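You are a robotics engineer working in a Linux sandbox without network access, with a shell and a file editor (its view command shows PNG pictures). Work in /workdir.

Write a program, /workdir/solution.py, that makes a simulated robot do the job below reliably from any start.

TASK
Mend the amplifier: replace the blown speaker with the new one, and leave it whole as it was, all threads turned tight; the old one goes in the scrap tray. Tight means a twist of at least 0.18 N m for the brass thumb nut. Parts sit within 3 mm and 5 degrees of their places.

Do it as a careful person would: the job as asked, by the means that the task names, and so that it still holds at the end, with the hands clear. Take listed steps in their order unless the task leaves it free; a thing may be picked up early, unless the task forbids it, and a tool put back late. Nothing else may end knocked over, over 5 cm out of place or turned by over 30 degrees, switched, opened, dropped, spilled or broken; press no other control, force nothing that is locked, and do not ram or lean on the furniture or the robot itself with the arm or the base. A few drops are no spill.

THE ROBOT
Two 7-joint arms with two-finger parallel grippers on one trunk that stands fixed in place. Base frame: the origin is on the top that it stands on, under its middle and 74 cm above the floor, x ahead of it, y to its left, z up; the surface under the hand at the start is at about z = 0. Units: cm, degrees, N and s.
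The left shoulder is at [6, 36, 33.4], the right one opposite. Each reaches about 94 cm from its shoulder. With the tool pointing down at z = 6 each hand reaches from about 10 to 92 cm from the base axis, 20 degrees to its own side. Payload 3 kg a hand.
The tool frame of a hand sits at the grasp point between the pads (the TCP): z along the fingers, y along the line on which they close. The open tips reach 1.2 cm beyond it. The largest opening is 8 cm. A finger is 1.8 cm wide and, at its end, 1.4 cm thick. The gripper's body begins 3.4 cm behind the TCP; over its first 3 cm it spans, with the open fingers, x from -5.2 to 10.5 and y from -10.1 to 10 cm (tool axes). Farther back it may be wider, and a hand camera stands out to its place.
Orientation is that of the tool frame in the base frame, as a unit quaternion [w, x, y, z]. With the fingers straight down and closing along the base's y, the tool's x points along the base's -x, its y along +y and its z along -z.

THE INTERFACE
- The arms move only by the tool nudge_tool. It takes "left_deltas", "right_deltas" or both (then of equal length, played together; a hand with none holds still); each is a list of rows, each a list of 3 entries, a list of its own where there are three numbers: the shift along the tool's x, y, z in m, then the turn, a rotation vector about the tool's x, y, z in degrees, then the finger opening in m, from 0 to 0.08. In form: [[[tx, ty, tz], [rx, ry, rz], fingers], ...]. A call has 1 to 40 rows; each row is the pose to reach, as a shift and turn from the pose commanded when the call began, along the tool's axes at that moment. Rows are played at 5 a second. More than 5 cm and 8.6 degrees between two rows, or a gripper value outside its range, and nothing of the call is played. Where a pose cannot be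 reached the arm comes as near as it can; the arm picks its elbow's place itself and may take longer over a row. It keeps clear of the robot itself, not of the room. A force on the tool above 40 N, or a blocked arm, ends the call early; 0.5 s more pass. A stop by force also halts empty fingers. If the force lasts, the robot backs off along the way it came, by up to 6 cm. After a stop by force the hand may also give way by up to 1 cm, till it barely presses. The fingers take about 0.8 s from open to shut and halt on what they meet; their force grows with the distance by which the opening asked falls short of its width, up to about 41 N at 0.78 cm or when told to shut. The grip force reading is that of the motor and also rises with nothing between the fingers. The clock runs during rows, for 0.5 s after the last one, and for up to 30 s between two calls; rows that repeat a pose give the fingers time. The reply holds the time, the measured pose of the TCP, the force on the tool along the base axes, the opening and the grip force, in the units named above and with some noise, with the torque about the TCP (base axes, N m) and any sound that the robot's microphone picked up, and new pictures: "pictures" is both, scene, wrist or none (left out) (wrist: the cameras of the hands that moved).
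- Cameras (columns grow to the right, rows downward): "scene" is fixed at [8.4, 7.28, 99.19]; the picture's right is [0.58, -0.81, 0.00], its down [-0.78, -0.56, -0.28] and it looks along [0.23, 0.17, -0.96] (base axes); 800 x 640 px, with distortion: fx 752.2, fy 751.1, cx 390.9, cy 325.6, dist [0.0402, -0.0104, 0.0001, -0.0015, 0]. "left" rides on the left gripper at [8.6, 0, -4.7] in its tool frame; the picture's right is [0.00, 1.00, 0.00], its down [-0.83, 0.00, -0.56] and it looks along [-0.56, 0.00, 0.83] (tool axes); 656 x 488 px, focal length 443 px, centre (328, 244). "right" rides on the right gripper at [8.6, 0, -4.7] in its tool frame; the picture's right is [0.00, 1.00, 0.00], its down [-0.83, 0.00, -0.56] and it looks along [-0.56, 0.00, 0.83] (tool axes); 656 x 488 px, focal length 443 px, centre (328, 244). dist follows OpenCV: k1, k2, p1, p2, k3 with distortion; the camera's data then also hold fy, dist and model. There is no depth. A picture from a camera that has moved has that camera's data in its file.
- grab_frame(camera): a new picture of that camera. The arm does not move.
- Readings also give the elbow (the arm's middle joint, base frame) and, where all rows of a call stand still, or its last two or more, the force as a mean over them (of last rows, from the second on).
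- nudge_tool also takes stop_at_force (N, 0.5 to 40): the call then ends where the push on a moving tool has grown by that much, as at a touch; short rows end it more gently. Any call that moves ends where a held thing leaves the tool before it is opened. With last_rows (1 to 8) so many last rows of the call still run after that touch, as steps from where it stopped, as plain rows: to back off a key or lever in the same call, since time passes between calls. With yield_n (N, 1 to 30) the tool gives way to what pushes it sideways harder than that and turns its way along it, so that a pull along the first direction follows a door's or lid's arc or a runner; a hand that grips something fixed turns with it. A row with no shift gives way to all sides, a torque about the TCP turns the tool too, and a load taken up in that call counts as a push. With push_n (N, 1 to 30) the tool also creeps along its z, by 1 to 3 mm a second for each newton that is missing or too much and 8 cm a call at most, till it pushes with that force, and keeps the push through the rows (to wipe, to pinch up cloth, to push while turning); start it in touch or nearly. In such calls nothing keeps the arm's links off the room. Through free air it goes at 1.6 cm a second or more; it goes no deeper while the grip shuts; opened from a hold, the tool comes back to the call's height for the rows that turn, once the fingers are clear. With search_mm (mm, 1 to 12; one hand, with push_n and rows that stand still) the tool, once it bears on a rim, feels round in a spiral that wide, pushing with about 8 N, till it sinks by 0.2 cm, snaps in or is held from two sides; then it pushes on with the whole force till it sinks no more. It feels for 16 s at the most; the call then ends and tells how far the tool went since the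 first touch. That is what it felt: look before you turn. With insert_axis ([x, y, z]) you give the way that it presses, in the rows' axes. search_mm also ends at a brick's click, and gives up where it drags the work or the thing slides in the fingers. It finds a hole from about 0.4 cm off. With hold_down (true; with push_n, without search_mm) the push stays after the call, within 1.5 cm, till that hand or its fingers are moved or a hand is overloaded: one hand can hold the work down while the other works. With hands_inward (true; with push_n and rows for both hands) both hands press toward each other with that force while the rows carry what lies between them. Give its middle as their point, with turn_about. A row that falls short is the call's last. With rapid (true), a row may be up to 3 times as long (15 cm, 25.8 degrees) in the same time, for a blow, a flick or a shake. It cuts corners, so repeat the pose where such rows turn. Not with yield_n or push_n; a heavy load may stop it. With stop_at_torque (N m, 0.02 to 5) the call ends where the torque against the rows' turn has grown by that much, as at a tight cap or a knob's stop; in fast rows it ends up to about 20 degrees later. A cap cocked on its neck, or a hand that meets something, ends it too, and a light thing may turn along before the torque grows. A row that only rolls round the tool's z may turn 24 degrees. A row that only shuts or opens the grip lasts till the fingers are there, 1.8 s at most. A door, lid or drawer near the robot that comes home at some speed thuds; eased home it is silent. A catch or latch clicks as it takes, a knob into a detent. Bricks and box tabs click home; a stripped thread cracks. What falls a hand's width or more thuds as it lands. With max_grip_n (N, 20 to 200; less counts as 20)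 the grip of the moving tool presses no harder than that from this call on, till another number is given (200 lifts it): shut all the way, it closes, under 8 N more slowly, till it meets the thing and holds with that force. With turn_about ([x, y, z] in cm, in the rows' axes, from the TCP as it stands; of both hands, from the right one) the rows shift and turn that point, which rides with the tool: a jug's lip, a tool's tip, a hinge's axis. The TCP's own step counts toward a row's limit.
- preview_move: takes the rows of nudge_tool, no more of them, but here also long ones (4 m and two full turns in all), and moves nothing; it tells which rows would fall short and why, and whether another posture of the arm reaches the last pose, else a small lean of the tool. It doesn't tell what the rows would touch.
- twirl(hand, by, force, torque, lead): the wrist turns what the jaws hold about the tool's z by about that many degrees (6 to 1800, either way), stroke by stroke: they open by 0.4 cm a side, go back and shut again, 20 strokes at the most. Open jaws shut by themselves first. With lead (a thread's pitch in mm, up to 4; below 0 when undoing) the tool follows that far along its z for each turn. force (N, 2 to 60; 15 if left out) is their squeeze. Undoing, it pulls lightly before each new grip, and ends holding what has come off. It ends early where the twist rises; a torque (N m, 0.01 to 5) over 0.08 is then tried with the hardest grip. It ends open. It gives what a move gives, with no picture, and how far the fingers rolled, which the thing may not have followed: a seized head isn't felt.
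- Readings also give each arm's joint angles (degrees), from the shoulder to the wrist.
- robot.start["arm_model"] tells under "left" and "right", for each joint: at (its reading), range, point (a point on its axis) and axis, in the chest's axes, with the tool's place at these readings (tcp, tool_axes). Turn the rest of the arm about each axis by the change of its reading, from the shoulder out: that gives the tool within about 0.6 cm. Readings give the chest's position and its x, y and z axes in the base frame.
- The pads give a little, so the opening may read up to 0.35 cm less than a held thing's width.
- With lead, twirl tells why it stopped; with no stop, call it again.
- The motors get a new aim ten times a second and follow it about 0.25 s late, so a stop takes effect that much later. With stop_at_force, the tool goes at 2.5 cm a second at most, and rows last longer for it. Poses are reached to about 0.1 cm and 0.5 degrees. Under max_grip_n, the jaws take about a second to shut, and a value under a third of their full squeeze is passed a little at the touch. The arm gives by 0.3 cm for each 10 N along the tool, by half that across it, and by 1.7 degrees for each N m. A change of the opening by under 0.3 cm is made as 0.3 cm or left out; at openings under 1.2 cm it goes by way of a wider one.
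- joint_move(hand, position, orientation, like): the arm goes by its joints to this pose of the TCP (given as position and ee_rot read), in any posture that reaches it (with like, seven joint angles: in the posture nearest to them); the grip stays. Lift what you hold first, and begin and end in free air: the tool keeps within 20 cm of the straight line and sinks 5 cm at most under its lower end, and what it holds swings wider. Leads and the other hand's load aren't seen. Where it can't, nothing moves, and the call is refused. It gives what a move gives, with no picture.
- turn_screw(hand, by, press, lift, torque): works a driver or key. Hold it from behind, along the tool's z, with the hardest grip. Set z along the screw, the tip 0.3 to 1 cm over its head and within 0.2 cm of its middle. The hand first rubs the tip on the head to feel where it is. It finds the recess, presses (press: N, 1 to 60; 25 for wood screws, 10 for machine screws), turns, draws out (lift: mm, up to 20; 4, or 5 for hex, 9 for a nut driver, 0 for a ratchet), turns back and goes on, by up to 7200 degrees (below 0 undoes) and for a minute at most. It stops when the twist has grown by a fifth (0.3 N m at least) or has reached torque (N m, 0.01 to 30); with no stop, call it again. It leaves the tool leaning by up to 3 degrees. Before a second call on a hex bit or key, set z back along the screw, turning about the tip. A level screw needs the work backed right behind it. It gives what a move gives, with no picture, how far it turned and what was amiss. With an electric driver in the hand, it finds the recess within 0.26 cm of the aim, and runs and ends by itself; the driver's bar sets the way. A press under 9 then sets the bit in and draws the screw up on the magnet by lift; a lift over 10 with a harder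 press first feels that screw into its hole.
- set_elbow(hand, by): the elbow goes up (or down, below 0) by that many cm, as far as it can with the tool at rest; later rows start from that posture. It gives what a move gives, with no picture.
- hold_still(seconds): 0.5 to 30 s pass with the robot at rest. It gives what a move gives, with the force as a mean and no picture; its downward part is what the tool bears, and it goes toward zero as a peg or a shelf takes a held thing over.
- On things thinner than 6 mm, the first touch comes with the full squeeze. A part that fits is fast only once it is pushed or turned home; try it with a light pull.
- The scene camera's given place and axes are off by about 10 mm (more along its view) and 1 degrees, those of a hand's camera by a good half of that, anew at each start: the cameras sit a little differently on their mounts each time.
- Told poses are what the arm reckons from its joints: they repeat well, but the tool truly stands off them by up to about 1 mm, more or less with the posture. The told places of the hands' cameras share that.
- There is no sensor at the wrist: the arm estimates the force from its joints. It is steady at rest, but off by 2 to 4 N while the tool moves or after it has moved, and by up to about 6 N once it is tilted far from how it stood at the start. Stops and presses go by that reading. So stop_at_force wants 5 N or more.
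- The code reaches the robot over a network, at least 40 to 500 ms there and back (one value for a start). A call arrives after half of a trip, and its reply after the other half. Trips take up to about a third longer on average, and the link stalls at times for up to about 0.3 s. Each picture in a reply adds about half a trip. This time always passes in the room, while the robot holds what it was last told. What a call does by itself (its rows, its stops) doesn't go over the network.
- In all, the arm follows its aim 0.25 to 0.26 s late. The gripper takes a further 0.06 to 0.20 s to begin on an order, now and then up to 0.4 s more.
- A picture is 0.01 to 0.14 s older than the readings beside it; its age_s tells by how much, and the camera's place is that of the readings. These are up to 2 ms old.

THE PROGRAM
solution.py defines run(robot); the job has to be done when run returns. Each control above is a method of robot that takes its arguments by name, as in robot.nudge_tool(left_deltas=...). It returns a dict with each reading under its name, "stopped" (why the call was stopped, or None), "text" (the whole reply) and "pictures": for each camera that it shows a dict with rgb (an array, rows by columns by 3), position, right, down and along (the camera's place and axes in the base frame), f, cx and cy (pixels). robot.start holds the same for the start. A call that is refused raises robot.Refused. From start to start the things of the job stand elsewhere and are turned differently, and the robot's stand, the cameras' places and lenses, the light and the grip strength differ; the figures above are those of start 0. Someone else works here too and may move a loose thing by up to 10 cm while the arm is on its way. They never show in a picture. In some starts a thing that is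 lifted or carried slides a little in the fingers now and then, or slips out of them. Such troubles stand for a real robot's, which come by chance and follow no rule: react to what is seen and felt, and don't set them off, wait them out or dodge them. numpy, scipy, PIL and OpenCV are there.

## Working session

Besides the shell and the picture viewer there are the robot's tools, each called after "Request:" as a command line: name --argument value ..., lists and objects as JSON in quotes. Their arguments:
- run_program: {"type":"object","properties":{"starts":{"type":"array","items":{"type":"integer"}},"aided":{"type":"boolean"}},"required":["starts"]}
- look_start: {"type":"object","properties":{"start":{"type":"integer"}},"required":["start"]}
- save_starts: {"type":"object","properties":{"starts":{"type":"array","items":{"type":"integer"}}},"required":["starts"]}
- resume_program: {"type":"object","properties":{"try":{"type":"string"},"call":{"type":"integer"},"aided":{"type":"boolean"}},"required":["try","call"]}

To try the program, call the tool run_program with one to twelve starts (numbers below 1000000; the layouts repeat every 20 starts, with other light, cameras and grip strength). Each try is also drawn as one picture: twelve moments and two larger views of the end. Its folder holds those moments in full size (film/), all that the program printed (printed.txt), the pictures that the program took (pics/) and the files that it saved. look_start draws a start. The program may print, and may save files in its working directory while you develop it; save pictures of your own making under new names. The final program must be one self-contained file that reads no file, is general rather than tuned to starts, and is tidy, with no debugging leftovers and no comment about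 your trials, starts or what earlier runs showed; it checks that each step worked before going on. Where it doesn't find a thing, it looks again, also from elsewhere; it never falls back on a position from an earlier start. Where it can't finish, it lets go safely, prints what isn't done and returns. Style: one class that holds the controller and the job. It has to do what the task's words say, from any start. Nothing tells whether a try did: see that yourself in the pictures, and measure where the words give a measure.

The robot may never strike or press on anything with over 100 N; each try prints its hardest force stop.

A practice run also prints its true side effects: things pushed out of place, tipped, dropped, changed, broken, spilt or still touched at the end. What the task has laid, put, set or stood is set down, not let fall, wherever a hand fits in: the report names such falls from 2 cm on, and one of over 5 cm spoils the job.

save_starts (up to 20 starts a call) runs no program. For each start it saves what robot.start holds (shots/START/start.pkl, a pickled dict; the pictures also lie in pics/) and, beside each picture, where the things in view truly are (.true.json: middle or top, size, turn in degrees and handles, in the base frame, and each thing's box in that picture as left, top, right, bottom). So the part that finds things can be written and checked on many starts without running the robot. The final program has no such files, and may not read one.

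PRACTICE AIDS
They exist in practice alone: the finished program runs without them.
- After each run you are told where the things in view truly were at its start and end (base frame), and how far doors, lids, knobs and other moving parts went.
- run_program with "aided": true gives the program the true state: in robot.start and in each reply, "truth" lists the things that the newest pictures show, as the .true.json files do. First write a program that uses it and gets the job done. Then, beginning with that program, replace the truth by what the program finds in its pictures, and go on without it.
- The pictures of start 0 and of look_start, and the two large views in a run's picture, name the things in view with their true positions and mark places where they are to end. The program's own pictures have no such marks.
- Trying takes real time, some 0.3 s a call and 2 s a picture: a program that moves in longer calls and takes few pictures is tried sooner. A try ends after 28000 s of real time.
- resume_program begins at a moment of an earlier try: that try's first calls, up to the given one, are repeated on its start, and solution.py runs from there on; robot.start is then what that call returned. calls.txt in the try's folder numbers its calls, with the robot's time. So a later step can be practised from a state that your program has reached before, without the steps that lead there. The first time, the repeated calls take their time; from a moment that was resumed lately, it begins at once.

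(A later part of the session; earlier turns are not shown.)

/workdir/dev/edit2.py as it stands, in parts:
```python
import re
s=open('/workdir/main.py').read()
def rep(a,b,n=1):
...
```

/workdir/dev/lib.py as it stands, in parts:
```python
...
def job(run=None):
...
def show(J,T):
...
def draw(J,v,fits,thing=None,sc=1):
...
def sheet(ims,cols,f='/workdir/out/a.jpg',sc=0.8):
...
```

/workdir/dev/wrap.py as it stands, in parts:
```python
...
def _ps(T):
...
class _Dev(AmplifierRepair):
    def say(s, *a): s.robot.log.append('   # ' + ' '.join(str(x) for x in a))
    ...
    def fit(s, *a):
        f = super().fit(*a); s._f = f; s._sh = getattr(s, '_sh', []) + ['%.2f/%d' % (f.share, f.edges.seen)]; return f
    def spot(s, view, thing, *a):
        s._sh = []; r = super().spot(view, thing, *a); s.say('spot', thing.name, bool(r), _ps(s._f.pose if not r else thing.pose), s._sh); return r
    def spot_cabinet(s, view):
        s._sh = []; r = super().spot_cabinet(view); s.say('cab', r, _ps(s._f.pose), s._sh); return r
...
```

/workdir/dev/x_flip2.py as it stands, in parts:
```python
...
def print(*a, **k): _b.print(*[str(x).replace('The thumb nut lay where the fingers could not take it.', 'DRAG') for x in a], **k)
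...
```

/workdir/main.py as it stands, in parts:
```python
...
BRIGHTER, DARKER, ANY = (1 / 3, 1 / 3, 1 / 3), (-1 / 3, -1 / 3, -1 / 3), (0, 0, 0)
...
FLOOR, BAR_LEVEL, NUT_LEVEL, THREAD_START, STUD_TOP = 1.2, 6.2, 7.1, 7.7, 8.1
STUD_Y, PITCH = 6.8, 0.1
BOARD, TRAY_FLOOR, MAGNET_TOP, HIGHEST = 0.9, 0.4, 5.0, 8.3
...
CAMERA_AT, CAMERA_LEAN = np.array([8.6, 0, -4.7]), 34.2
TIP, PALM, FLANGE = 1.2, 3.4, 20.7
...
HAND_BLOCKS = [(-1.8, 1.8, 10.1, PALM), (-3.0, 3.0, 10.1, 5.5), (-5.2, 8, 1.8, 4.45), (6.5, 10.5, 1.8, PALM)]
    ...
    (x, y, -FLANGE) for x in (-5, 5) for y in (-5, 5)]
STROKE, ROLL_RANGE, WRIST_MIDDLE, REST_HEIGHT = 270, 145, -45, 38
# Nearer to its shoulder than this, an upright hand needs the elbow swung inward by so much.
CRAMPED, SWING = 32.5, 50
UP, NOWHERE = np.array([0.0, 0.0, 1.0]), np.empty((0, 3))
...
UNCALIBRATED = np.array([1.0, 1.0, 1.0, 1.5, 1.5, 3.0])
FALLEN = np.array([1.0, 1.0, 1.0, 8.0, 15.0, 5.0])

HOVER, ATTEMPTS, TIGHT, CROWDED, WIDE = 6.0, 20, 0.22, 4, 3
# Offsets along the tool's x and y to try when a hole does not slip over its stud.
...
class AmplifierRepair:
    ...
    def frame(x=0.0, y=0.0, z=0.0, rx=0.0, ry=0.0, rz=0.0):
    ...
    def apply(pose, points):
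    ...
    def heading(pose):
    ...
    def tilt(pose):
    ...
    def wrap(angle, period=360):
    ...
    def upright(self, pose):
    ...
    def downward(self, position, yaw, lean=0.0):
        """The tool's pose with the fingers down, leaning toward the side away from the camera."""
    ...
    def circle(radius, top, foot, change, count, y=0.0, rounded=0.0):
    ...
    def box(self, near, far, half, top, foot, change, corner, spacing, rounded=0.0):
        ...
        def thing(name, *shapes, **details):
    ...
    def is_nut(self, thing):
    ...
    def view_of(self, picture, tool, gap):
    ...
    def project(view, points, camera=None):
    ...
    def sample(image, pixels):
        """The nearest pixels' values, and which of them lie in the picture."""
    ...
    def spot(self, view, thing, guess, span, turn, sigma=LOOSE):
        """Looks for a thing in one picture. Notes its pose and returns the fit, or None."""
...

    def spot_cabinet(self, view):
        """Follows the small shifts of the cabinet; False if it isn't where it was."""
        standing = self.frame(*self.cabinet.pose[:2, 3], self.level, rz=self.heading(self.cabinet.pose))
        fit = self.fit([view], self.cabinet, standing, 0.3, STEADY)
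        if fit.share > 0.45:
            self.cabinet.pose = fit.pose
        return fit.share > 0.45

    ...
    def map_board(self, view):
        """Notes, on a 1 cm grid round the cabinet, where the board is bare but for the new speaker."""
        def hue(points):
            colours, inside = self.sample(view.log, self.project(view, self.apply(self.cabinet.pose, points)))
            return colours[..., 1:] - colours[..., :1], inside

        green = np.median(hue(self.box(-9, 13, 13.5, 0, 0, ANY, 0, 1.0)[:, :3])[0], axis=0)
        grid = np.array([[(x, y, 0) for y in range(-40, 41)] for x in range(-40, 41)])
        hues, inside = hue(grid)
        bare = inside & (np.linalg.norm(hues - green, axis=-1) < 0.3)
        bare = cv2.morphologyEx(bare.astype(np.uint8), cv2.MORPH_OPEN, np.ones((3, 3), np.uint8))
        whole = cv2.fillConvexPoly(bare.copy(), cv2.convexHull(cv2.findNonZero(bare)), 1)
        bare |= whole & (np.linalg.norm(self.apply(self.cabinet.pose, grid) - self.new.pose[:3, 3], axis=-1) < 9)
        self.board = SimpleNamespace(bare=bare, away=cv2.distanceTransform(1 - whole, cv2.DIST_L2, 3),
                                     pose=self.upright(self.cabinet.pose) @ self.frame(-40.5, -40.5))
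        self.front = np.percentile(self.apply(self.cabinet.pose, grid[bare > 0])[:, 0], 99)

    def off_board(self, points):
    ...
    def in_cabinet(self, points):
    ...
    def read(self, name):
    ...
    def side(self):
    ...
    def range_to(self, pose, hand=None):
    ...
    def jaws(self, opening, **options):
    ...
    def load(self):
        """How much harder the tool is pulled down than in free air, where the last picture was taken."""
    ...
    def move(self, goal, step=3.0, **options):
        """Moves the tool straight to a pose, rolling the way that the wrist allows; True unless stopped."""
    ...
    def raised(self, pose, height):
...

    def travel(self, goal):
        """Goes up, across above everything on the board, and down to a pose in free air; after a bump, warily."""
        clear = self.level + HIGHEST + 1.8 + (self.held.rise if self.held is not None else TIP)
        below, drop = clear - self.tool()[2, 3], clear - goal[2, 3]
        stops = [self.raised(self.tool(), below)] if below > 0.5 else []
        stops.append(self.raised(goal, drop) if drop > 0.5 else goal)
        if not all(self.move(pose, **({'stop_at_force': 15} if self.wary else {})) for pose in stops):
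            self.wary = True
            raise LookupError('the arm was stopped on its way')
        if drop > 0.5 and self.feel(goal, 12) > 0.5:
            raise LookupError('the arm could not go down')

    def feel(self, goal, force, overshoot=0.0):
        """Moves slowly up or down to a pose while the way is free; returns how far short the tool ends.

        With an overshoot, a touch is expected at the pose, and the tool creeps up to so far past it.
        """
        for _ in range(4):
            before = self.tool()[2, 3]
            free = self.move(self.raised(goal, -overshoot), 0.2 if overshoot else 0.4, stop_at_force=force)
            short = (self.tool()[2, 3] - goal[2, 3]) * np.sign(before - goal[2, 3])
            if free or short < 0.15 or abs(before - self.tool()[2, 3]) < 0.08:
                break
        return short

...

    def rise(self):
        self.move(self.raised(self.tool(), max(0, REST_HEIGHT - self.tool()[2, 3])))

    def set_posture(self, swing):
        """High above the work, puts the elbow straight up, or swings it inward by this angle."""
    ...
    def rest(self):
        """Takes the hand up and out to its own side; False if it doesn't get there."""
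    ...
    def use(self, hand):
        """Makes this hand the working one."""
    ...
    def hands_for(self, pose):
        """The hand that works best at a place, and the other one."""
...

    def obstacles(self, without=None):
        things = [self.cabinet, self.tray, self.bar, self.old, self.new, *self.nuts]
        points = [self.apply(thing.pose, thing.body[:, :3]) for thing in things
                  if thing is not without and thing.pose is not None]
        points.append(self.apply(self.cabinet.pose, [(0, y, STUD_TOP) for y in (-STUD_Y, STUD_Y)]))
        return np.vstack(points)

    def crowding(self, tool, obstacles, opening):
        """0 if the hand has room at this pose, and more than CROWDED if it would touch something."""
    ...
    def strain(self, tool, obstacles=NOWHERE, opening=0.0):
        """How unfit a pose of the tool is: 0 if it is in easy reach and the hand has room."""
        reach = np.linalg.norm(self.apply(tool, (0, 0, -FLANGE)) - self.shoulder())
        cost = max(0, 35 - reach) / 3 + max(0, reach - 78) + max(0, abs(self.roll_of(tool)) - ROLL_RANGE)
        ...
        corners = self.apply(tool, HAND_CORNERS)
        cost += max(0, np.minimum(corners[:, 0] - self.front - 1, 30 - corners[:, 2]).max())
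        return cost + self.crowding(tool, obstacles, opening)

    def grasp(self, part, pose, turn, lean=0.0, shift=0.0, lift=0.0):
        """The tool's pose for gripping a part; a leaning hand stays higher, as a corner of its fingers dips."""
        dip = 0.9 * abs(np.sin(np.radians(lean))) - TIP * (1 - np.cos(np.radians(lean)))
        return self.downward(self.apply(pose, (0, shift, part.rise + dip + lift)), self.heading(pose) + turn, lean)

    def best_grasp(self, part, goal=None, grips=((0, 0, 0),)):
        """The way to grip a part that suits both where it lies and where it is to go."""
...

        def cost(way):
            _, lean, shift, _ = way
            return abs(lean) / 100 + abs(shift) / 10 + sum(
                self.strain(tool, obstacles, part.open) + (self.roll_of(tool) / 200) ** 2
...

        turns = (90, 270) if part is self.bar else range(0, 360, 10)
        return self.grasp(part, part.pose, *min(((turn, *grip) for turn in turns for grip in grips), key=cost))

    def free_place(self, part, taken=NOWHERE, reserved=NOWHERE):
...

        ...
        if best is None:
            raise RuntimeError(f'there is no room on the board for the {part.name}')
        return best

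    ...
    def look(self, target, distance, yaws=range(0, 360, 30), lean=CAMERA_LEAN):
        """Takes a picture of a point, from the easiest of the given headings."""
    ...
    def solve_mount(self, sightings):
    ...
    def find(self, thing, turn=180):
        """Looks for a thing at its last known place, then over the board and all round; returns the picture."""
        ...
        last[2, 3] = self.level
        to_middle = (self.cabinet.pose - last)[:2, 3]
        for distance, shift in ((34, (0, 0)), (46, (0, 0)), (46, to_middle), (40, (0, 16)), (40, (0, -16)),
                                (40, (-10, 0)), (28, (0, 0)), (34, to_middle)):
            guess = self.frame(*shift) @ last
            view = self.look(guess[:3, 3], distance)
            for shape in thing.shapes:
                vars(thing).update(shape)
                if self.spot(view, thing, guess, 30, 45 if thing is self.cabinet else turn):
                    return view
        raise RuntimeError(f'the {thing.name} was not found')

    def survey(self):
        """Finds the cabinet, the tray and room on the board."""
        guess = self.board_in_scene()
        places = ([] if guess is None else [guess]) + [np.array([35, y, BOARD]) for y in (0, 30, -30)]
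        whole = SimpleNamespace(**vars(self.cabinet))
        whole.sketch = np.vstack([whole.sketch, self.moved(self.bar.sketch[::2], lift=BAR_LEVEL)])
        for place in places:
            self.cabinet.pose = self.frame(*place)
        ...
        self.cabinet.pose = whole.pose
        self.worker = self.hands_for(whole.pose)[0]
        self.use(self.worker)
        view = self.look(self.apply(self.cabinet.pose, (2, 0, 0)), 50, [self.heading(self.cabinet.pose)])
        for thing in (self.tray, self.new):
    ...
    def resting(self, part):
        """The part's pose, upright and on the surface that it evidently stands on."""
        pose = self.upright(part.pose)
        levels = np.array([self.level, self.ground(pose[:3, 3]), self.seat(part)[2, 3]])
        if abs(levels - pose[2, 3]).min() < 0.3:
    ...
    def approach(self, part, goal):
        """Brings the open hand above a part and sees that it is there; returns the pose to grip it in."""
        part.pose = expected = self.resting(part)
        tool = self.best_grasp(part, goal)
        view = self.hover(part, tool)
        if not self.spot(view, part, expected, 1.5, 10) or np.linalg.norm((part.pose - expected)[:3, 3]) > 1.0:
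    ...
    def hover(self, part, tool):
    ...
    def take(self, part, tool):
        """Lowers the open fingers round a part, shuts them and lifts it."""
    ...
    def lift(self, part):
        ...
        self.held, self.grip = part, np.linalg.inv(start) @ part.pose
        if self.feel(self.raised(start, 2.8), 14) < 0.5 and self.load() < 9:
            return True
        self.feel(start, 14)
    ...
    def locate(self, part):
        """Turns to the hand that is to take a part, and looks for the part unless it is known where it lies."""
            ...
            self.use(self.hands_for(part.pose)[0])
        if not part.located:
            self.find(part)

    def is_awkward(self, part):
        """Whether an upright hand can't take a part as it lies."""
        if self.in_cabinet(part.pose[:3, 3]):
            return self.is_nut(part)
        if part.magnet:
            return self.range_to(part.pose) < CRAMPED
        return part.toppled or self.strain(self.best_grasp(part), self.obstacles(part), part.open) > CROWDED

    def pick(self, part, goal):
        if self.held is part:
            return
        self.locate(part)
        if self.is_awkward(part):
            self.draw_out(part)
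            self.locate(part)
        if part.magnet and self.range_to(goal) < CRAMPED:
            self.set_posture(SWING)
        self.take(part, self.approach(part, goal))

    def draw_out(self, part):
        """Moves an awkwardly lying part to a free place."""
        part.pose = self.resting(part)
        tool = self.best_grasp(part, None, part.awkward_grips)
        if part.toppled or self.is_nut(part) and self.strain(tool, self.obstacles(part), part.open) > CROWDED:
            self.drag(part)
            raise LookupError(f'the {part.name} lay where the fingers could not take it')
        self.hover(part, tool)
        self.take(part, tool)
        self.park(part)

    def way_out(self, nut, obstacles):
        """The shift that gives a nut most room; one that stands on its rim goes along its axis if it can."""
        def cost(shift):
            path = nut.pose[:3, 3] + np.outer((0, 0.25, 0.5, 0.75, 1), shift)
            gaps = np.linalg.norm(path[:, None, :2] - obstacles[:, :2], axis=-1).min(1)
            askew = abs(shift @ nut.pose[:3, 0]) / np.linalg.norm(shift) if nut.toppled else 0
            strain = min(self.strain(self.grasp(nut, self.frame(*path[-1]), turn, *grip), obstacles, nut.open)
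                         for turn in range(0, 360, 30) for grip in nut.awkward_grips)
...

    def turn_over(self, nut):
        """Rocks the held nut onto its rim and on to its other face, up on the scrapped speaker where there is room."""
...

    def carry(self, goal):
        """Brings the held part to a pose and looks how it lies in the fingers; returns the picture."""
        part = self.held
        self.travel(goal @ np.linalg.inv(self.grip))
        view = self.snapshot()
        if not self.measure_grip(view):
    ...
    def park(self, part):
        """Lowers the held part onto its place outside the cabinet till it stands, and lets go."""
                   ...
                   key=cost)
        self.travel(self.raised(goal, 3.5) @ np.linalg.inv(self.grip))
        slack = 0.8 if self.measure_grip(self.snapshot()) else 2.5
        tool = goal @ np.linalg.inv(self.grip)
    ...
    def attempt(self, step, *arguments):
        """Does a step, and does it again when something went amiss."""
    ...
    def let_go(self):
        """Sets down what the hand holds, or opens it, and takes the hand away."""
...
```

```bash
cd /workdir && cat > dev/edit3.py <<'E'
s=open('/workdir/main.py').read()
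def rep(a,b,n=1):
    global s
    assert s.count(a)==n,(s.count(a),a)
    s=s.replace(a,b)
def between(a,b,new):
    global s
    i=s.index(a); j=s.index(b,i); s=s[:i]+new+s[j:]

rep("""STROKE, ROLL_RANGE""","""BLOCK_CORNERS = [(x, y, -depth) for near, far, side, depth in HAND_BLOCKS for x in (near, far) for y in (-side, side)]
STROKE, ROLL_RANGE""")
rep("HOVER, ATTEMPTS, TIGHT, CROWDED, WIDE = 6.0, 20, 0.22, 4, 3","HOVER, ATTEMPTS, TIGHT, CROWDED, WIDE, LEANING = 6.0, 20, 0.22, 4, 3, 4")

rep('''    def spot_cabinet(self, view):''','''    def blue_cloud(self, views, middle):
        """The points of the largest body near the board that is blue in three pictures or more."""
        grid = np.moveaxis(np.mgrid[-26:26:0.4, -26:26:0.4, -1:14:0.4], 0, -1) + middle
        votes = 0
        for view in views:
            blue, inside = self.sample(view.log[..., 2] - view.log[..., :2].max(-1) > 0.25, self.project(view, grid))
            votes = votes + (blue & inside & (self.off_board(grid[:, :, :1]) < 8))
        bodies = ndimage.label(votes >= max(3, 0.75 * votes.max()), np.ones((3, 3, 3)))[0]
        return grid[bodies == 1 + np.bincount(bodies.ravel(), minlength=2)[1:].argmax()]

    def spot_bar(self, views, middle):
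        """Looks for the bar in several pictures at once, however it leans or has rolled; True if it is found."""
        cloud = self.blue_cloud(views, middle)
        if len(cloud) < 80:
            return False
        axis = np.linalg.svd(cloud - cloud.mean(0), full_matrices=False)[2][0]
        axis *= np.sign(axis @ self.bar.pose[:3, 1]) or 1
        line = self.frame(*cloud.mean(0), rz=np.degrees(np.arctan2(-axis[0], axis[1])))
        line = line @ self.frame(rx=np.degrees(np.arcsin(axis[2])))
        along = (cloud - cloud.mean(0)) @ axis
        fits = []
        for shape, roll, shift in product(self.bar.shapes, (-25, 0, 25), (along.min() + 8.3, along.max() - 8.3)):
            vars(self.bar).update(shape)
            pose = line @ self.frame(y=shift, ry=roll) @ self.frame(z=-self.bar.outline[:, 2].max() / 2)
            fit = self.fit(views, self.bar, self.fit(views, self.bar, pose, 1.0, FALLEN).pose, 0.4, FALLEN)
            fits.append((fit.share - abs(fit.pose[2, 0]) / 5, fit, shape))
        _, fit, shape = max(fits, key=lambda each: each[0])
        if fit.share > 0.6:
            vars(self.bar).update(shape, pose=fit.pose, located=True)
        return fit.share > 0.6

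    def spot_cabinet(self, view):''')

between("        green = np.median(hue(self.box(-9","        whole = cv2.fillConvexPoly",'''        around = hue(self.box(-9, 13, 13.5, 0, 0, ANY, 0, 1.0)[:, :3])[0]
        green = np.median(around[around[:, 0] >= np.percentile(around[:, 0], 70)], axis=0)
        grid = np.array([[(x, y, 0) for y in range(-40, 41)] for x in range(-40, 41)])
        hues, inside = hue(grid)
        bare = inside & (np.linalg.norm(hues - green, axis=-1) < 0.3)
        bare = cv2.morphologyEx(bare.astype(np.uint8), cv2.MORPH_OPEN, np.ones((3, 3), np.uint8))
        if self.board is not None:
            bare |= self.board.bare
        if not bare.any():
            raise LookupError('the work board was not seen')
''')

between("    def travel(self, goal):","    def feel(",'''    def aloft(self, tool):
        """A pose of the tool, raised if need be till the fingers and what they hold clear everything on the board."""
        if self.held is None:
            room = tool[2, 3] - TIP - 1.8
        else:
            foot = self.apply(tool @ self.grip, self.held.outline[:, [0, 1, 3]])[:, 2].min()
            room = foot - (1.8 if self.held.magnet else 0.9)
        lack = self.level + HIGHEST - room
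        return self.raised(tool, lack) if lack > 0.5 else tool

    def travel(self, goal, detour=()):
        """Goes up, across above everything on the board, and down to a pose in free air; after a bump, warily."""
        start = self.tool()
        stops = [self.aloft(pose) for pose in (start, *detour, goal)]
        if not all(self.move(pose, **({'stop_at_force': 15} if self.wary else {}))
                   for pose in stops if pose is not start):
            self.wary = True
            raise LookupError('the arm was stopped on its way')
        if stops[-1] is not goal and self.feel(goal, 12) > 0.5:
            raise LookupError('the arm could not go down')

''')

rep("""        points.append(self.apply(self.cabinet.pose, [(0, y, STUD_TOP) for y in (-STUD_Y, STUD_Y)]))
        return np.vstack(points)
""","""        studs = self.apply(self.cabinet.pose, [(0, y, STUD_TOP) for y in (-STUD_Y, STUD_Y)])
        if self.is_nut(without):
            studs = studs[np.linalg.norm(studs[:, :2] - without.pose[:2, 3], axis=1) > 0.8]
        return np.vstack([*points, studs])
""")
rep("def obstacles(self, without=None):","def obstacles(self, without):")
rep("""        return cost + self.crowding(tool, obstacles, opening)
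""","""        cost += 10 * max(0, self.level + 0.6 - self.apply(tool, BLOCK_CORNERS)[:, 2].min())
        return cost + self.crowding(tool, obstacles, opening)
""")
rep("""        return self.downward(self.apply(pose, (0, shift, part.rise + dip + lift)), self.heading(pose) + turn, lean)
""","""        return pose @ self.downward((0, shift, part.rise + dip + lift), turn, lean)
""")
rep("""        turns = (90, 270) if part is self.bar else range(0, 360, 10)
        return self.grasp(part, part.pose, *min(((turn, *grip) for turn in turns for grip in grips), key=cost))
""","""        return self.grasp(part, part.pose, *min(((turn, *grip) for turn in part.turns for grip in grips), key=cost))
""")
rep("""            _, lean, shift, _ = way
            return abs(lean) / 100 + abs(shift) / 10 + sum(""","""            _, lean, shift, lift = way
            return abs(lean) / 100 + abs(shift) / 10 + lift / 2 + sum(""")
rep("""            raise RuntimeError(f'there is no room on the board for the {part.name}')
""","""            self.map_board(self.look(self.cabinet.pose[:3, 3], 50, [self.heading(self.tool()) + 75]))
            raise LookupError(f'no room was seen on the board for the {part.name}')
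""")

between("        to_middle = (self.cabinet.pose - last)[:2, 3]","    def survey(",'''        to_middle = (self.cabinet.pose - last)[:2, 3]
        self.rise(20)
        views = []
        for distance, shift in ((34, (0, 0)), (42, (8, 10)), (42, (8, -10)), (46, to_middle), (40, (-10, 0)),
                                (40, (0, 18)), (40, (0, -18)), (28, (0, 0)), (34, to_middle)):
            guess = self.frame(*shift) @ last
            views.append(self.look(guess[:3, 3], distance))
            if thing is self.bar:
                if self.spot_bar(views, last[:3, 3]):
                    return views[-1]
                continue
            for shape in thing.shapes:
                vars(thing).update(shape)
                if self.spot(views[-1], thing, guess, 30, 45 if thing is self.cabinet else turn):
                    return views[-1]
        raise RuntimeError(f'the {thing.name} was not found')

''')
rep("""    def rise(self):
        self.move(self.raised(self.tool(), max(0, REST_HEIGHT - self.tool()[2, 3])))
""","""    def rise(self, height=REST_HEIGHT):
        if self.tool()[2, 3] < height:
            self.move(self.raised(self.tool(), height - self.tool()[2, 3]))
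""")
rep("""        self.worker = self.hands_for(whole.pose)[0]
        self.use(self.worker)
""","""        self.worker, other = self.hands_for(whole.pose)
        self.hand = other
        self.use(self.worker)
""")
rep('''        """The part's pose, upright and on the surface that it evidently stands on."""
        pose = self.upright(part.pose)
''','''        """The part's pose, upright and on the surface that it evidently stands on, unless it leans."""
        if self.tilt(part.pose) > LEANING:
            return part.pose
        pose = self.upright(part.pose)
''')
rep("""        part.pose = expected = self.resting(part)
        tool = self.best_grasp(part, goal)
""","""        expected, tool = part.pose, self.best_grasp(part, goal)
""")
rep("""        if self.feel(self.raised(start, 2.8), 14) < 0.5 and self.load() < 9:
""","""        height = np.clip((self.aloft(start) - start)[2, 3], 1.0, 2.8)
        if self.feel(self.raised(start, height), 14) < 0.5 and self.load() < 9:
""")
between("        if not part.located:\n            self.find(part)","    def turn_over(",'''        if not part.located:
            self.find(part)
        part.pose = self.resting(part)

    def has_room(self, part, tool):
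        return self.strain(tool, self.obstacles(part), part.open) < CROWDED

    def is_hemmed_in(self, part):
        """Whether an upright hand can't take a part as it lies."""
        if self.tilt(part.pose) > LEANING:
            return True
        if part.magnet:
            return self.range_to(part.pose) < CRAMPED and not self.in_cabinet(part.pose[:3, 3])
        return not self.has_room(part, self.best_grasp(part))

    def pick(self, part, goal):
        if self.held is part:
            return
        self.locate(part)
        if self.is_hemmed_in(part):
            self.draw_out(part)
            self.locate(part)
        if part.toppled:
            self.drag(part)
            raise LookupError(f'the {part.name} stood on its narrow side')
        if part.magnet and self.range_to(goal) < CRAMPED:
            self.set_posture(SWING)
        self.take(part, self.approach(part, goal))

    def draw_out(self, part):
        """Moves an awkwardly lying part to a free place."""
        tool = self.best_grasp(part, None, part.awkward_grips)
        if not (part.magnet or self.tilt(part.pose) > LEANING or self.has_room(part, tool)):
            self.drag(part)
            raise LookupError(f'the {part.name} lay where the fingers could not take it')
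        self.hover(part, tool)
        self.take(part, tool)
        self.park(part)

    def way_out(self, part, obstacles):
        """The shift that gives a part most room; one that stands on its narrow side goes broadside if it can."""
        def cost(shift):
            path = part.pose[:3, 3] + np.outer((0, 0.25, 0.5, 0.75, 1), shift)
            gaps = np.linalg.norm(path[:, None, :2] - obstacles[:, :2], axis=-1).min(1)
            askew = abs(shift @ part.pose[:3, 1]) / np.linalg.norm(shift) if part.toppled else 0
            strain = min(self.strain(self.grasp(part, self.frame(*shift) @ part.pose, turn, *grip), obstacles, part.open)
                         for turn in part.turns for grip in part.awkward_grips[:3])
            rubbing = np.maximum(0, min(1.3, gaps[0]) - gaps).sum()
            return 40 * rubbing + 20 * askew + strain + np.linalg.norm(path[-1] - part.place[:3, 3]) / 3

        return min(np.vstack([self.circle(length, 0, 0, ANY, 16)[:, :3] for length in (2, 3.5)]), key=cost)

    def drag(self, part):
        """Presses the shut fingertips on a part and drags it aside, which tips it if it stands on its narrow side."""
        obstacles = self.obstacles(part)
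        shift = self.frame(*self.way_out(part, obstacles))
        top = self.apply(part.pose, (part.outline[:, 2].max() + TIP) * UP)
        span = np.linspace(-1, 1, 7) * (0.5 if part.toppled else 1.0)

        def plan(yaw, x, y):
            tool = self.downward(top, yaw) @ self.frame(x, 1.6 * y)
            return 8 * x ** 2 + 2 * y ** 2 + self.strain(tool, obstacles) + self.strain(shift @ tool, obstacles), tool

        cost, tool = min((plan(*way) for way in product(range(0, 360, 15), span, span)), key=lambda each: each[0])
        if self.in_cabinet(top) and cost > 4 * CROWDED:
            raise RuntimeError(f'the {part.name} lies in the cabinet where the hand cannot reach it')
        self.opening[self.hand], part.located = 0.0, False
        self.travel(self.raised(tool, 1.0))
        push = max(1.0, 7 + self.read('contact_force')[2])
        if self.feel(tool, 5, 0.4) < 0.5:
            self.move(shift @ self.tool(), 0.2, push_n=push)
        self.move(self.raised(self.tool(), HOVER))

''')
rep('''    def carry(self, goal):
        """Brings the held part to a pose and looks how it lies in the fingers; returns the picture."""
        part = self.held
        self.travel(goal @ np.linalg.inv(self.grip))
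''','''    def bring(self, goal):
        """Takes the held part to a pose. Over the open cabinet the bar goes lengthwise, and a nut along the bar."""
        start, detour = self.tool() @ self.grip, []
        if self.in_cabinet(start[:3, 3]) != self.in_cabinet(goal[:3, 3]):
            ys = [(np.linalg.inv(self.cabinet.pose) @ pose)[1, 3] for pose in (start, goal)]
            if self.held is self.bar:
                way = (np.linalg.inv(goal) @ start)[:2, 3]
                turn = self.wrap(np.degrees(np.arctan2(-way[0], way[1])), 180)
                detour = [self.frame(*pose[:3, 3], rz=self.heading(goal) + turn) for pose in (start, goal)]
            elif self.is_nut(self.held) and ys[0] * ys[1] < 0:
                turning = self.apply(self.cabinet.pose, (0, np.copysign(STUD_Y - 2.5, max(ys, key=abs)), 0))
                detour = [self.frame(*turning, rz=self.heading(goal))]
        self.travel(goal @ np.linalg.inv(self.grip), [pose @ np.linalg.inv(self.grip) for pose in detour])

    def carry(self, goal):
        """Brings the held part to a pose and looks how it lies in the fingers; returns the picture."""
        part = self.held
        self.bring(goal)
''')
rep("""        self.travel(self.raised(goal, 3.5) @ np.linalg.inv(self.grip))
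""","""        self.bring(self.raised(goal, 3.5))
""")
open('/workdir/main.py','w').write(s)
E
python dev/edit3.py && sed -i "s/'%.2f\/%d' % (f.share, f.edges.seen)/'%.2f\/%d' % (f.share, sum(e.seen for e in f.edges))/" dev/wrap.py && python - <<'E'
s=open('/workdir/dev/wrap.py').read()
s=s.replace("    def spot_cabinet(s, view):","""    def spot_bar(s, *a):
        s._sh = []; r = super().spot_bar(*a); s.say('spot_bar', r, s.bar.toppled, _ps(s.bar.pose), s._sh[1::2]); return r
    def spot_cabinet(s, view):""")
open('/workdir/dev/wrap.py','w').write(s)
E
awk 'length>120' main.py; python -m pyflakes main.py; cd dev; python t_b2.py; cat /workdir/runs/040_start105/pics/174_right.json | head -c 900
```

```text
            strain = min(self.strain(self.grasp(part, self.frame(*shift) @ part.pose, turn, *grip), obstacles, part.open)
21 694
[ 0.09 -0.42] [[-0.16 -0.15  0.09  0.41  0.49]
 [-0.5  -0.47 -0.42 -0.14  0.13]]
23 557
[-0.08 -0.47] [[-0.21 -0.16 -0.08  0.39  0.48]
 [-0.72 -0.49 -0.47 -0.15  0.11]]
25 818
[ 0.24 -0.44] [[-0.19 -0.15  0.24  0.4   0.51]
 [-0.63 -0.48 -0.44 -0.11  0.12]]
{"position": [24.31, 8.09, 34.96], "right": [-0.502, 0.8649, 0.0032], "down": [0.8649, 0.502, 0.0006], "along": [-0.0011, 0.003, -1.0], "f": 442.7, "cx": 328.0, "cy": 244.0, "age_s": 0.023}
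python3.13: No module named pyflakes
```

```bash
cd /workdir && python - <<'E'
s=open('main.py').read()
s=s.replace("""            strain = min(self.strain(self.grasp(part, self.frame(*shift) @ part.pose, turn, *grip), obstacles, part.open)
                         for turn in part.turns for grip in part.awkward_grips[:3])
""","""            end = self.frame(*shift) @ part.pose
            strain = min(self.strain(self.grasp(part, end, turn, *grip), obstacles, part.open)
                         for turn in part.turns for grip in part.awkward_grips[:3])
""")
open('main.py','w').write(s)
E
cd dev && cat > t_bar.py <<'E'
from lib import *
import json,glob
from main import *
J=job(); R='/workdir/runs/040_start105/pics/'
def V(n,gap=1.0):
    p=json.load(open(R+'%03d_right.json'%n)); p['rgb']=cv2.imread(R+'%03d_right.png'%n)[...,::-1]
    C=np.array([p['right'],p['down'],p['along']]).T
    a=np.radians(34.2); M=np.array([[0,1,0],[-np.cos(a),0,-np.sin(a)],[-np.sin(a),0,np.cos(a)]]).T
    T=np.eye(4); T[:3,:3]=Rot.from_matrix(C@M.T).as_matrix(); T[:3,3]=p['position']-T[:3,:3]@CAMERA_AT
    return J.view_of(p,T,gap)
ns=sorted(int(f.split('/')[-1][:3]) for f in glob.glob(R+'*_right.png')); print(ns[:12])
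J.mount['right']=np.zeros(6); J.cabinet.pose=J.frame(30,19,0.9); S=[]
for n in ns[2:9]:
    f=J.spot(V(n,8),J.cabinet,J.upright(J.cabinet.pose),2.9,4,UNCALIBRATED)
    if f: S+=f.edges; J.solve_mount(S)
print(J.mount,len(S))
J.new.pose=J.frame(30,40,1); J.map_board(V(ns[9],8)); J.tray.pose=J.frame(37,-3,.9)
J.bar.pose=J.frame(28,12,.9)
for use in ((174,176,179),(174,176,179,181),(174,179,181,186)):
    vs=[V(n) for n in use]; t=time.time()
    c=J.blue_cloud(vs,np.array([28,12,.9])); print(len(c),c.min(0),c.max(0))
    r=J.spot_bar(vs,np.array([28,12,.9])); print(r,J.bar.toppled,show(J,J.bar.pose),J.apply(J.bar.pose,(0,0,J.bar.outline[:,2].max()/2)),time.time()-t, J.fit(vs,J.bar,J.bar.pose,0.2,FALLEN).share)
sheet([draw(J,v,[(J.bar,J.bar.pose)]) for v in vs],2,sc=1)
E
python t_bar.py
```

```text
[0, 8, 12, 14, 17, 19, 22, 24, 27, 30, 36, 91]
{'right': array([-0.15,  0.24,  0.53,  0.59,  0.36,  0.21])} 7
1141 [24.4  7.6  0.3] [28.  23.2 12.3]
True True [26.51 14.96  5.34] [-24.3  -6.5  15.2] [26.28 15.37  6.35] 1.6228430271148682 0.7792792792792793
1332 [24.4  7.6  0.3] [28.  23.2 12.3]
True True [26.08 14.86  5.14] [-22.9   4.7  10.7] [26.09 15.3   6.16] 1.7882282733917236 0.847972972972973
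1047 [24.4  7.6  1.9] [28.  23.2 11.1]
True True [26.07 14.97  5.15] [-21.3   4.2  11. ] [26.07 15.39  6.18] 1.8235578536987305 0.8614864864864865
```

View /workdir/out/a.jpg

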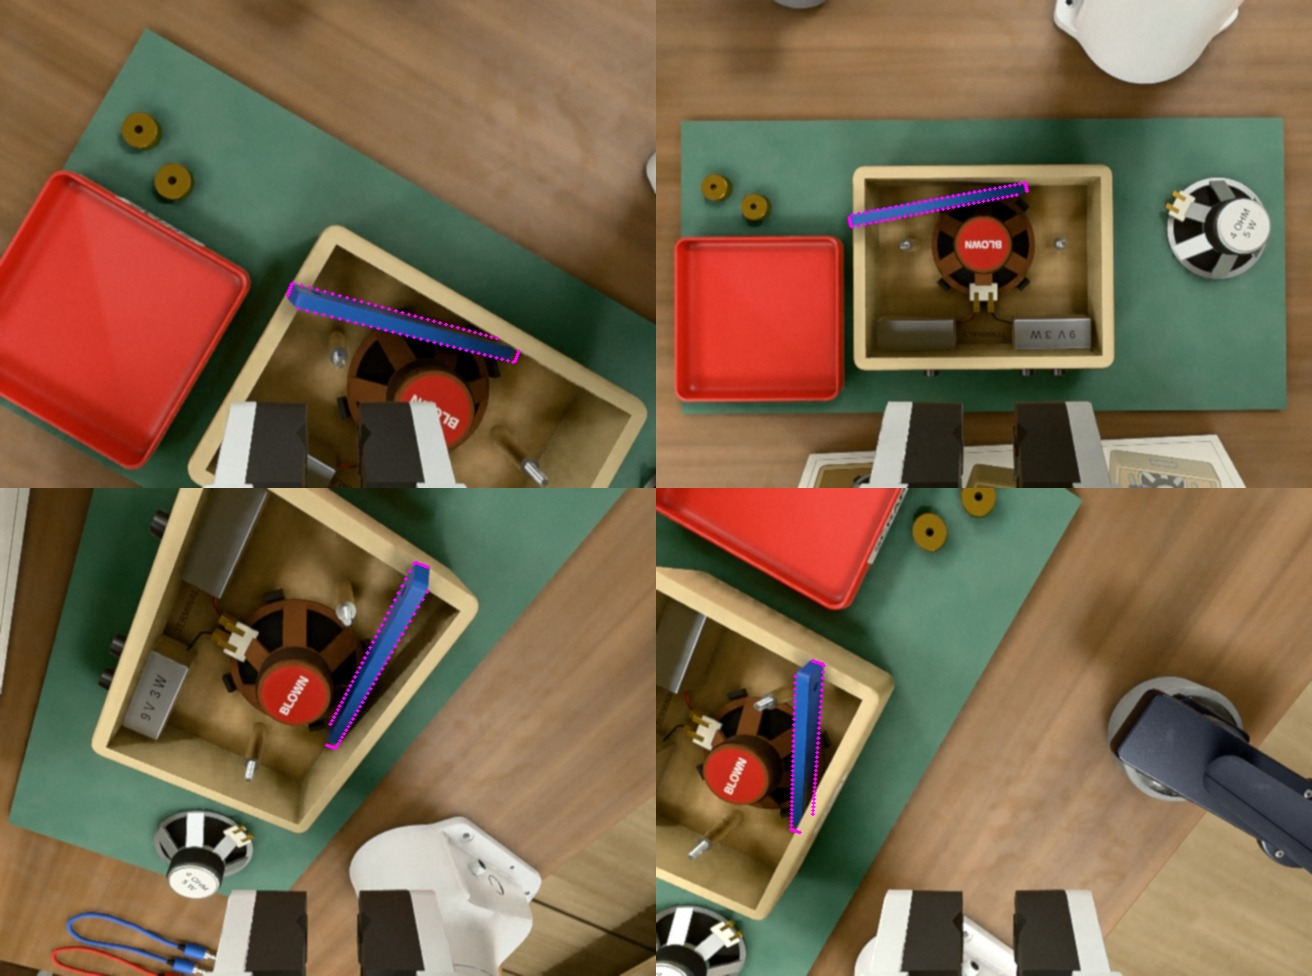

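```bash
cd /workdir && cat > dev/x_slip.py <<'E'

# slips on purpose: the jaws open at a given row after the lift
_play0 = _Dev.play; _lift0 = _Dev.lift; _find0 = _Dev.find
def _lift(s, part):
    if getattr(s, '_next', None) is not None and s._next[0] is part: s._count, s._next = s._next[1], None
    return _lift0(s, part)
def _play(s, rows, **o):
    n = getattr(s, '_count', None)
    if n is None or s.held is None: return _play0(s, rows, **o)
    if n >= len(rows): s._count -= len(rows); return _play0(s, rows, **o)
    s._count = None; sq = rows[-1][2]; part = s.held
    at = s.apply(s.tool(), rows[n][0])
    rows = [(a, b, c if k < n else part.width + 0.7) for k, (a, b, c) in enumerate(rows)][:n + 3]
    _play0(s, rows, **o); s._report = part.name.split()[-1][:3]
    print('slip at', at.round(1), end=' ')
    s.jaws(sq)
def _tr(s, key):
    key = dict(bar='clamp', nut='brass', spe=('blown', 'new s'))[key]
    return [(t['centre'], t['yaw'], t['tilt']) for t in s._truth if t['name'].startswith(key) and 'centre' in t]
_snap = _Dev.snapshot
def _snapshot(s):
    v = _snap(s); s._truth = s.reading.get('truth') or []
    if getattr(s, '_report', None): print('landed', _tr(s, s._report)); s._report = None
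    return v
_Dev.play, _Dev.lift, _Dev.snapshot = _play, _lift, _snapshot
E
cat > dev/x_bardrop.py <<'E'

def _mend(s):
    s.attempt(s.survey); s.attempt(s.plan_places)
    rng = np.random.default_rng(int(s.robot.start['right_position'][0] * 100))
    try:
        for nut in s.nuts: s.attempt(s.take_off_nut, nut)
        for k in range(6):
            s._next = (s.bar, int(rng.integers(8, 19)))
            s.attempt(s.put_aside, s.bar)
            print('   back', s.robot.n, _tr(s, 'bar'))
            s.attempt(s.fit_part, s.bar)
    except RuntimeError as e: print(e); s.let_go()
    s.rest()
_Dev.mend = _mend
E
cat dev/build.sh; sh dev/build.sh "dev/x_slip.py dev/x_bardrop.py"
```

```text
cd /workdir; cat main.py dev/wrap.py $1 > solution.py; python -c "import ast;ast.parse(open('solution.py').read())"; python -m pyflakes main.py 2>/dev/null
```

Request:
run_program --starts '[102,105,39]' --aided true

```text
start 102: the program ran to its end; ended at 974 s after 467 calls; force stops 1, the hardest at 40 N; side effects: none; picture: runs/042_start102/film.png
truly, at the start (base frame, cm): new speaker middle [33.7, 50.0, 3.4], turned -79.0 degrees; clamp bar middle [30.0, 19.0, 7.6], turned -90.0 degrees; brass thumb nut middle [30.0, 25.8, 8.6], turned -90.0 degrees; brass thumb nut middle [30.0, 12.2, 8.6], turned -90.0 degrees; blown speaker middle [30.4, 19.0, 4.6], turned -90.0 degrees; scrap tray top [37.0, -3.2, 1.3], turned -90.0 degrees; speaker change leaflet middle [60.4, 19.4, 13.3], turned -90.0 degrees; practice amplifier cabinet middle [32.7, 19.0, 4.9], turned -90.0 degrees; amplifier work board middle [32.0, 19.0, 0.5], turned -90.0 degrees; scrap tray middle [37.0, -3.2, 2.0], turned -90.0 degrees; blue pedal lead middle [31.4, 65.3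, 0.4]; blue patch plug middle [20.5, 63.2, 0.7], turned -90.0 degrees; blue patch plug middle [20.5, 67.4, 0.7], turned -90.0 degrees; red pedal lead middle [31.4, 73.7, 0.4]; red patch plug middle [20.5, 71.6, 0.7], turned -90.0 degrees
truly, at the end (base frame, cm): new speaker middle [33.8, 50.0, 3.4], turned -79.0 degrees; clamp bar middle [30.0, 19.0, 7.6], turned -90.0 degrees; brass thumb nut middle [24.2, -9.0, 1.5], turned 133.0 degrees; brass thumb nut middle [26.2, -5.1, 1.5], turned 114.0 degrees; blown speaker middle [30.3, 19.0, 4.6], turned -90.0 degrees; scrap tray top [37.0, -3.2, 1.3], turned -90.0 degrees; yellow pedal lead middle [31.4, -27.3, 0.4]; red pedal lead middle [31.4, 73.7, 0.4]; green pedal lead middle [31.4, -35.7, 0.4]; yellow patch plug middle [20.5, -25.2, 0.7], turned -90.0 degrees; scrap tray middle [37.0, -3.2, 2.0], turned -90.0 degrees; blue patch plug middle [20.5, 67.4, 0.7], turned -90.0 degrees; yellow patch plug middle [20.5, -29.4, 0.7], turned -90.0 degrees; red patch plug middle [20.5, 71.6, 0.7], turned -90.0 degrees; green patch plug middle [20.5, -33.6, 0.7], turned -90.0 degrees; red patch plug middle [20.5, 75.8, 0.7], turned -90.0 degrees
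slip at [30.1 18.9 11.3] 153: The clamp bar slipped out of the fingers.
landed [([30.2, 19.0, 9.4], -96.0, 0)]
   back 175 [([20.0, -2.1, 1.4], -90.0, 0)]
slip at [30.2 19.1 11.3] 200: The clamp bar slipped out of the fingers.
landed [([30.1, 19.0, 7.6], -107.0, 0)]
   back 222 [([20.0, -2.1, 1.4], -90.0, 0)]
slip at [21.4  0.5 11.4] 248: The clamp bar slipped out of the fingers.
landed [([22.9, 2.4, 5.1], -120.0, 30)]
   back 286 [([20.0, -2.0, 1.4], -90.0, 0)]
slip at [27.6 13.7 11.4] 312: The clamp bar slipped out of the fingers.
landed [([28.0, 14.8, 7.8], -115.0, 2)]
   back 334 [([20.0, -2.1, 1.4], -90.0, 0)]
slip at [26.3 11.2 11.3] 360: The clamp bar slipped out of the fingers.
landed [([27.5, 13.8, 7.8], -115.0, 2)]
   back 398 [([20.1, -2.2, 1.4], -90.0, 0)]
slip at [30.1 19.1 11.2] 423: The clamp bar slipped out of the fingers.
landed [([30.0, 18.9, 9.4], -96.0, 0)]
   back 445 [([20.0, -2.1, 1.4], -90.0, 0)]
cpu 52

start 105: the program ran to its end; ended at 843 s after 451 calls; force stops 0; side effects: none; picture: runs/042_start105/film.png
truly, at the start (base frame, cm): new speaker middle [28.2, 42.5, 3.4], turned 151.0 degrees; clamp bar middle [30.0, 19.0, 7.6], turned -90.0 degrees; brass thumb nut middle [30.0, 25.8, 8.6], turned -90.0 degrees; brass thumb nut middle [30.0, 12.2, 8.6], turned -90.0 degrees; blown speaker middle [30.4, 19.0, 4.6], turned -90.0 degrees; scrap tray top [37.0, -3.2, 1.3], turned -90.0 degrees; speaker change leaflet middle [60.2, 22.3, 13.3], turned -88.0 degrees; practice amplifier cabinet middle [32.7, 19.0, 4.9], turned -90.0 degrees; blue patch plug middle [20.5, 63.2, 0.7], turned -90.0 degrees; blue pedal lead middle [31.4, 65.3, 0.4]; drum pad set volume knob middle [81.1, -7.0, 8.4], turned to 0.0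 degrees (shut 0.0, open 270.0); amplifier work board middle [32.0, 19.0, 0.5], turned -90.0 degrees; blue patch plug middle [20.5, 67.4, 0.7], turned -90.0 degrees; scrap tray middle [37.0, -3.2, 2.0], turned -90.0 degrees; red patch plug middle [20.5, 71.6, 0.7], turned -90.0 degrees; red pedal lead middle [31.4, 73.7, 0.4]
truly, at the end (base frame, cm): new speaker middle [28.2, 42.5, 3.4], turned 151.0 degrees; clamp bar middle [29.9, 19.1, 7.6], turned -90.0 degrees; brass thumb nut middle [24.0, -8.0, 1.5], turned 88.0 degrees; brass thumb nut middle [26.0, -3.9, 1.5], turned -168.0 degrees; blown speaker middle [30.3, 19.0, 4.6], turned -90.0 degrees; scrap tray top [37.0, -3.2, 1.3], turned -90.0 degrees; blue pedal lead middle [31.4, 65.3, 0.4]; yellow pedal lead middle [31.4, -27.3, 0.4]; red pedal lead middle [31.4, 73.7, 0.4]; scrap tray middle [37.0, -3.2, 2.0], turned -90.0 degrees
truly, parts that move: drum pad set volume knob turns from 0 (shut) to 270 (open) degrees: 0 at the start, 0 to 0 on the way, 0 at the end
slip at [30.  19.2 11.3] 142: The clamp bar slipped out of the fingers.
landed [([29.8, 19.0, 7.6], -117.0, 0)]
   back 164 [([20.0, -0.9, 1.4], -90.0, 0)]
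slip at [22.5  4.1 11.5] 191: The clamp bar slipped out of the fingers.
landed [([26.4, 2.9, 3.0], -152.0, 13)]
   back 229 [([20.0, -0.9, 1.4], -90.0, 0)]
slip at [20.1 -0.9 11.5] 255: The clamp bar slipped out of the fingers.
landed [([19.9, -0.9, 1.4], -117.0, 0)]
   back 262 [([19.9, -0.9, 1.4], -117.0, 0)]
slip at [23.7  6.6 11.4] 288: The clamp bar slipped out of the fingers.
landed [([24.3, 7.8, 8.0], -116.0, 0)]
   back 308 [([20.1, -1.1, 1.4], -90.0, 0)]
slip at [24.9  9.1 11.5] 334: The clamp bar slipped out of the fingers.
landed [([26.0, 11.6, 7.9], -117.0, 2)]
   back 356 [([20.0, -0.9, 1.4], -90.0, 0)]
slip at [25.   9.1 11.4] 382: The clamp bar slipped out of the fingers.
landed [([25.0, 10.4, 7.9], -123.0, 3)]
394: The clamp bar slipped out of the fingers.
   back 416 [([20.0, -0.9, 1.4], -90.0, 0)]
424: The clamp bar slipped out of the fingers.
cpu 36

start 39: the program ran to its end; ended at 881 s after 466 calls; force stops 1, the hardest at 40 N; side effects: none; picture: runs/042_start39/film.png
truly, at the start (base frame, cm): new speaker middle [39.2, 46.4, 3.4], turned 0.0 degrees; clamp bar middle [30.0, 19.0, 7.6], turned -90.0 degrees; brass thumb nut middle [30.0, 25.8, 8.6], turned -90.0 degrees; brass thumb nut middle [30.0, 12.2, 8.6], turned -90.0 degrees; blown speaker middle [30.4, 19.0, 4.6], turned -90.0 degrees; scrap tray top [37.0, -3.2, 1.3], turned -90.0 degrees; speaker change leaflet middle [59.1, 19.2, 13.3], turned -89.0 degrees; scrap tray middle [37.0, -3.2, 2.0], turned -90.0 degrees; practice amplifier cabinet middle [32.6, 19.0, 4.9], turned -90.0 degrees; blue pedal lead middle [31.4, 65.3, 0.4]; amplifier work board middle [32.0, 19.0, 0.5], turned -90.0 degrees; red pedal lead middle [31.4, 73.7, 0.4];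 blue patch plug middle [20.5, 67.4, 0.7], turned -90.0 degrees; red patch plug middle [20.5, 71.6, 0.7], turned -90.0 degrees; drum pad set volume knob middle [81.1, -7.0, 8.4], turned to 0.0 degrees (shut 0.0, open 270.0); red patch plug middle [20.5, 75.8, 0.7], turned -90.0 degrees
truly, at the end (base frame, cm): new speaker middle [39.2, 46.4, 3.4], turned 0.0 degrees; clamp bar middle [35.7, 18.3, 3.9], turned -90.0 degrees; brass thumb nut middle [24.2, -9.0, 1.5], turned 118.0 degrees; brass thumb nut middle [26.2, -5.1, 1.5], turned -157.0 degrees; blown speaker middle [30.3, 18.9, 4.6], turned -90.0 degrees; scrap tray top [37.0, -3.2, 1.3], turned -90.0 degrees; blue pedal lead middle [31.4, 65.3, 0.4]; yellow pedal lead middle [31.4, -27.3, 0.4]; red pedal lead middle [31.4, 73.7, 0.4]; green pedal lead middle [31.4, -35.7, 0.4]; yellow patch plug middle [20.5, -25.2, 0.7], turned -90.0 degrees; scrap tray middle [37.0, -3.2, 2.0], turned -90.0 degrees; yellow patch plug middle [20.5, -29.4, 0.7], turned -90.0 degrees; red patch plug middle [20.5, 71.6, 0.7], turned -90.0 degrees; green patch plug middle [20.5, -33.6, 0.7], turned -90.0 degrees; red patch plug middle [20.5, 75.8, 0.7], turned -90.0 degrees
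truly, parts that move: drum pad set volume knob turns from 0 (shut) to 270 (open) degrees: 0 at the start, 0 to 0 on the way, 0 at the end
slip at [23.8  5.7 11.4] 142: The clamp bar slipped out of the fingers.
landed [([26.6, 3.1, 3.0], -154.0, 13)]
   back 180 [([20.0, -2.0, 1.4], 90.0, 0)]
slip at [30.1 18.8 11.3] 205: The clamp bar slipped out of the fingers.
landed [([32.3, 19.7, 8.2], -101.0, 90)]
217: The clamp bar stood on its narrow side.
229: The clamp bar lay where the fingers could not take it.
242: The fingers missed the clamp bar.
254: The clamp bar lay where the fingers could not take it.
269: The fingers missed the clamp bar.
282: The fingers missed the clamp bar.
294: The fingers missed the clamp bar.
309: The fingers missed the clamp bar.
322: The fingers missed the clamp bar.
337: The fingers missed the clamp bar.
352: The fingers missed the clamp bar.
367: The fingers missed the clamp bar.
380: The fingers missed the clamp bar.
393: The fingers missed the clamp bar.
405: The fingers missed the clamp bar.
420: The fingers missed the clamp bar.
435: The fingers missed the clamp bar.
448: The fingers missed the clamp bar.
463: The fingers missed the clamp bar.
a step failed again and again
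cpu 69
```

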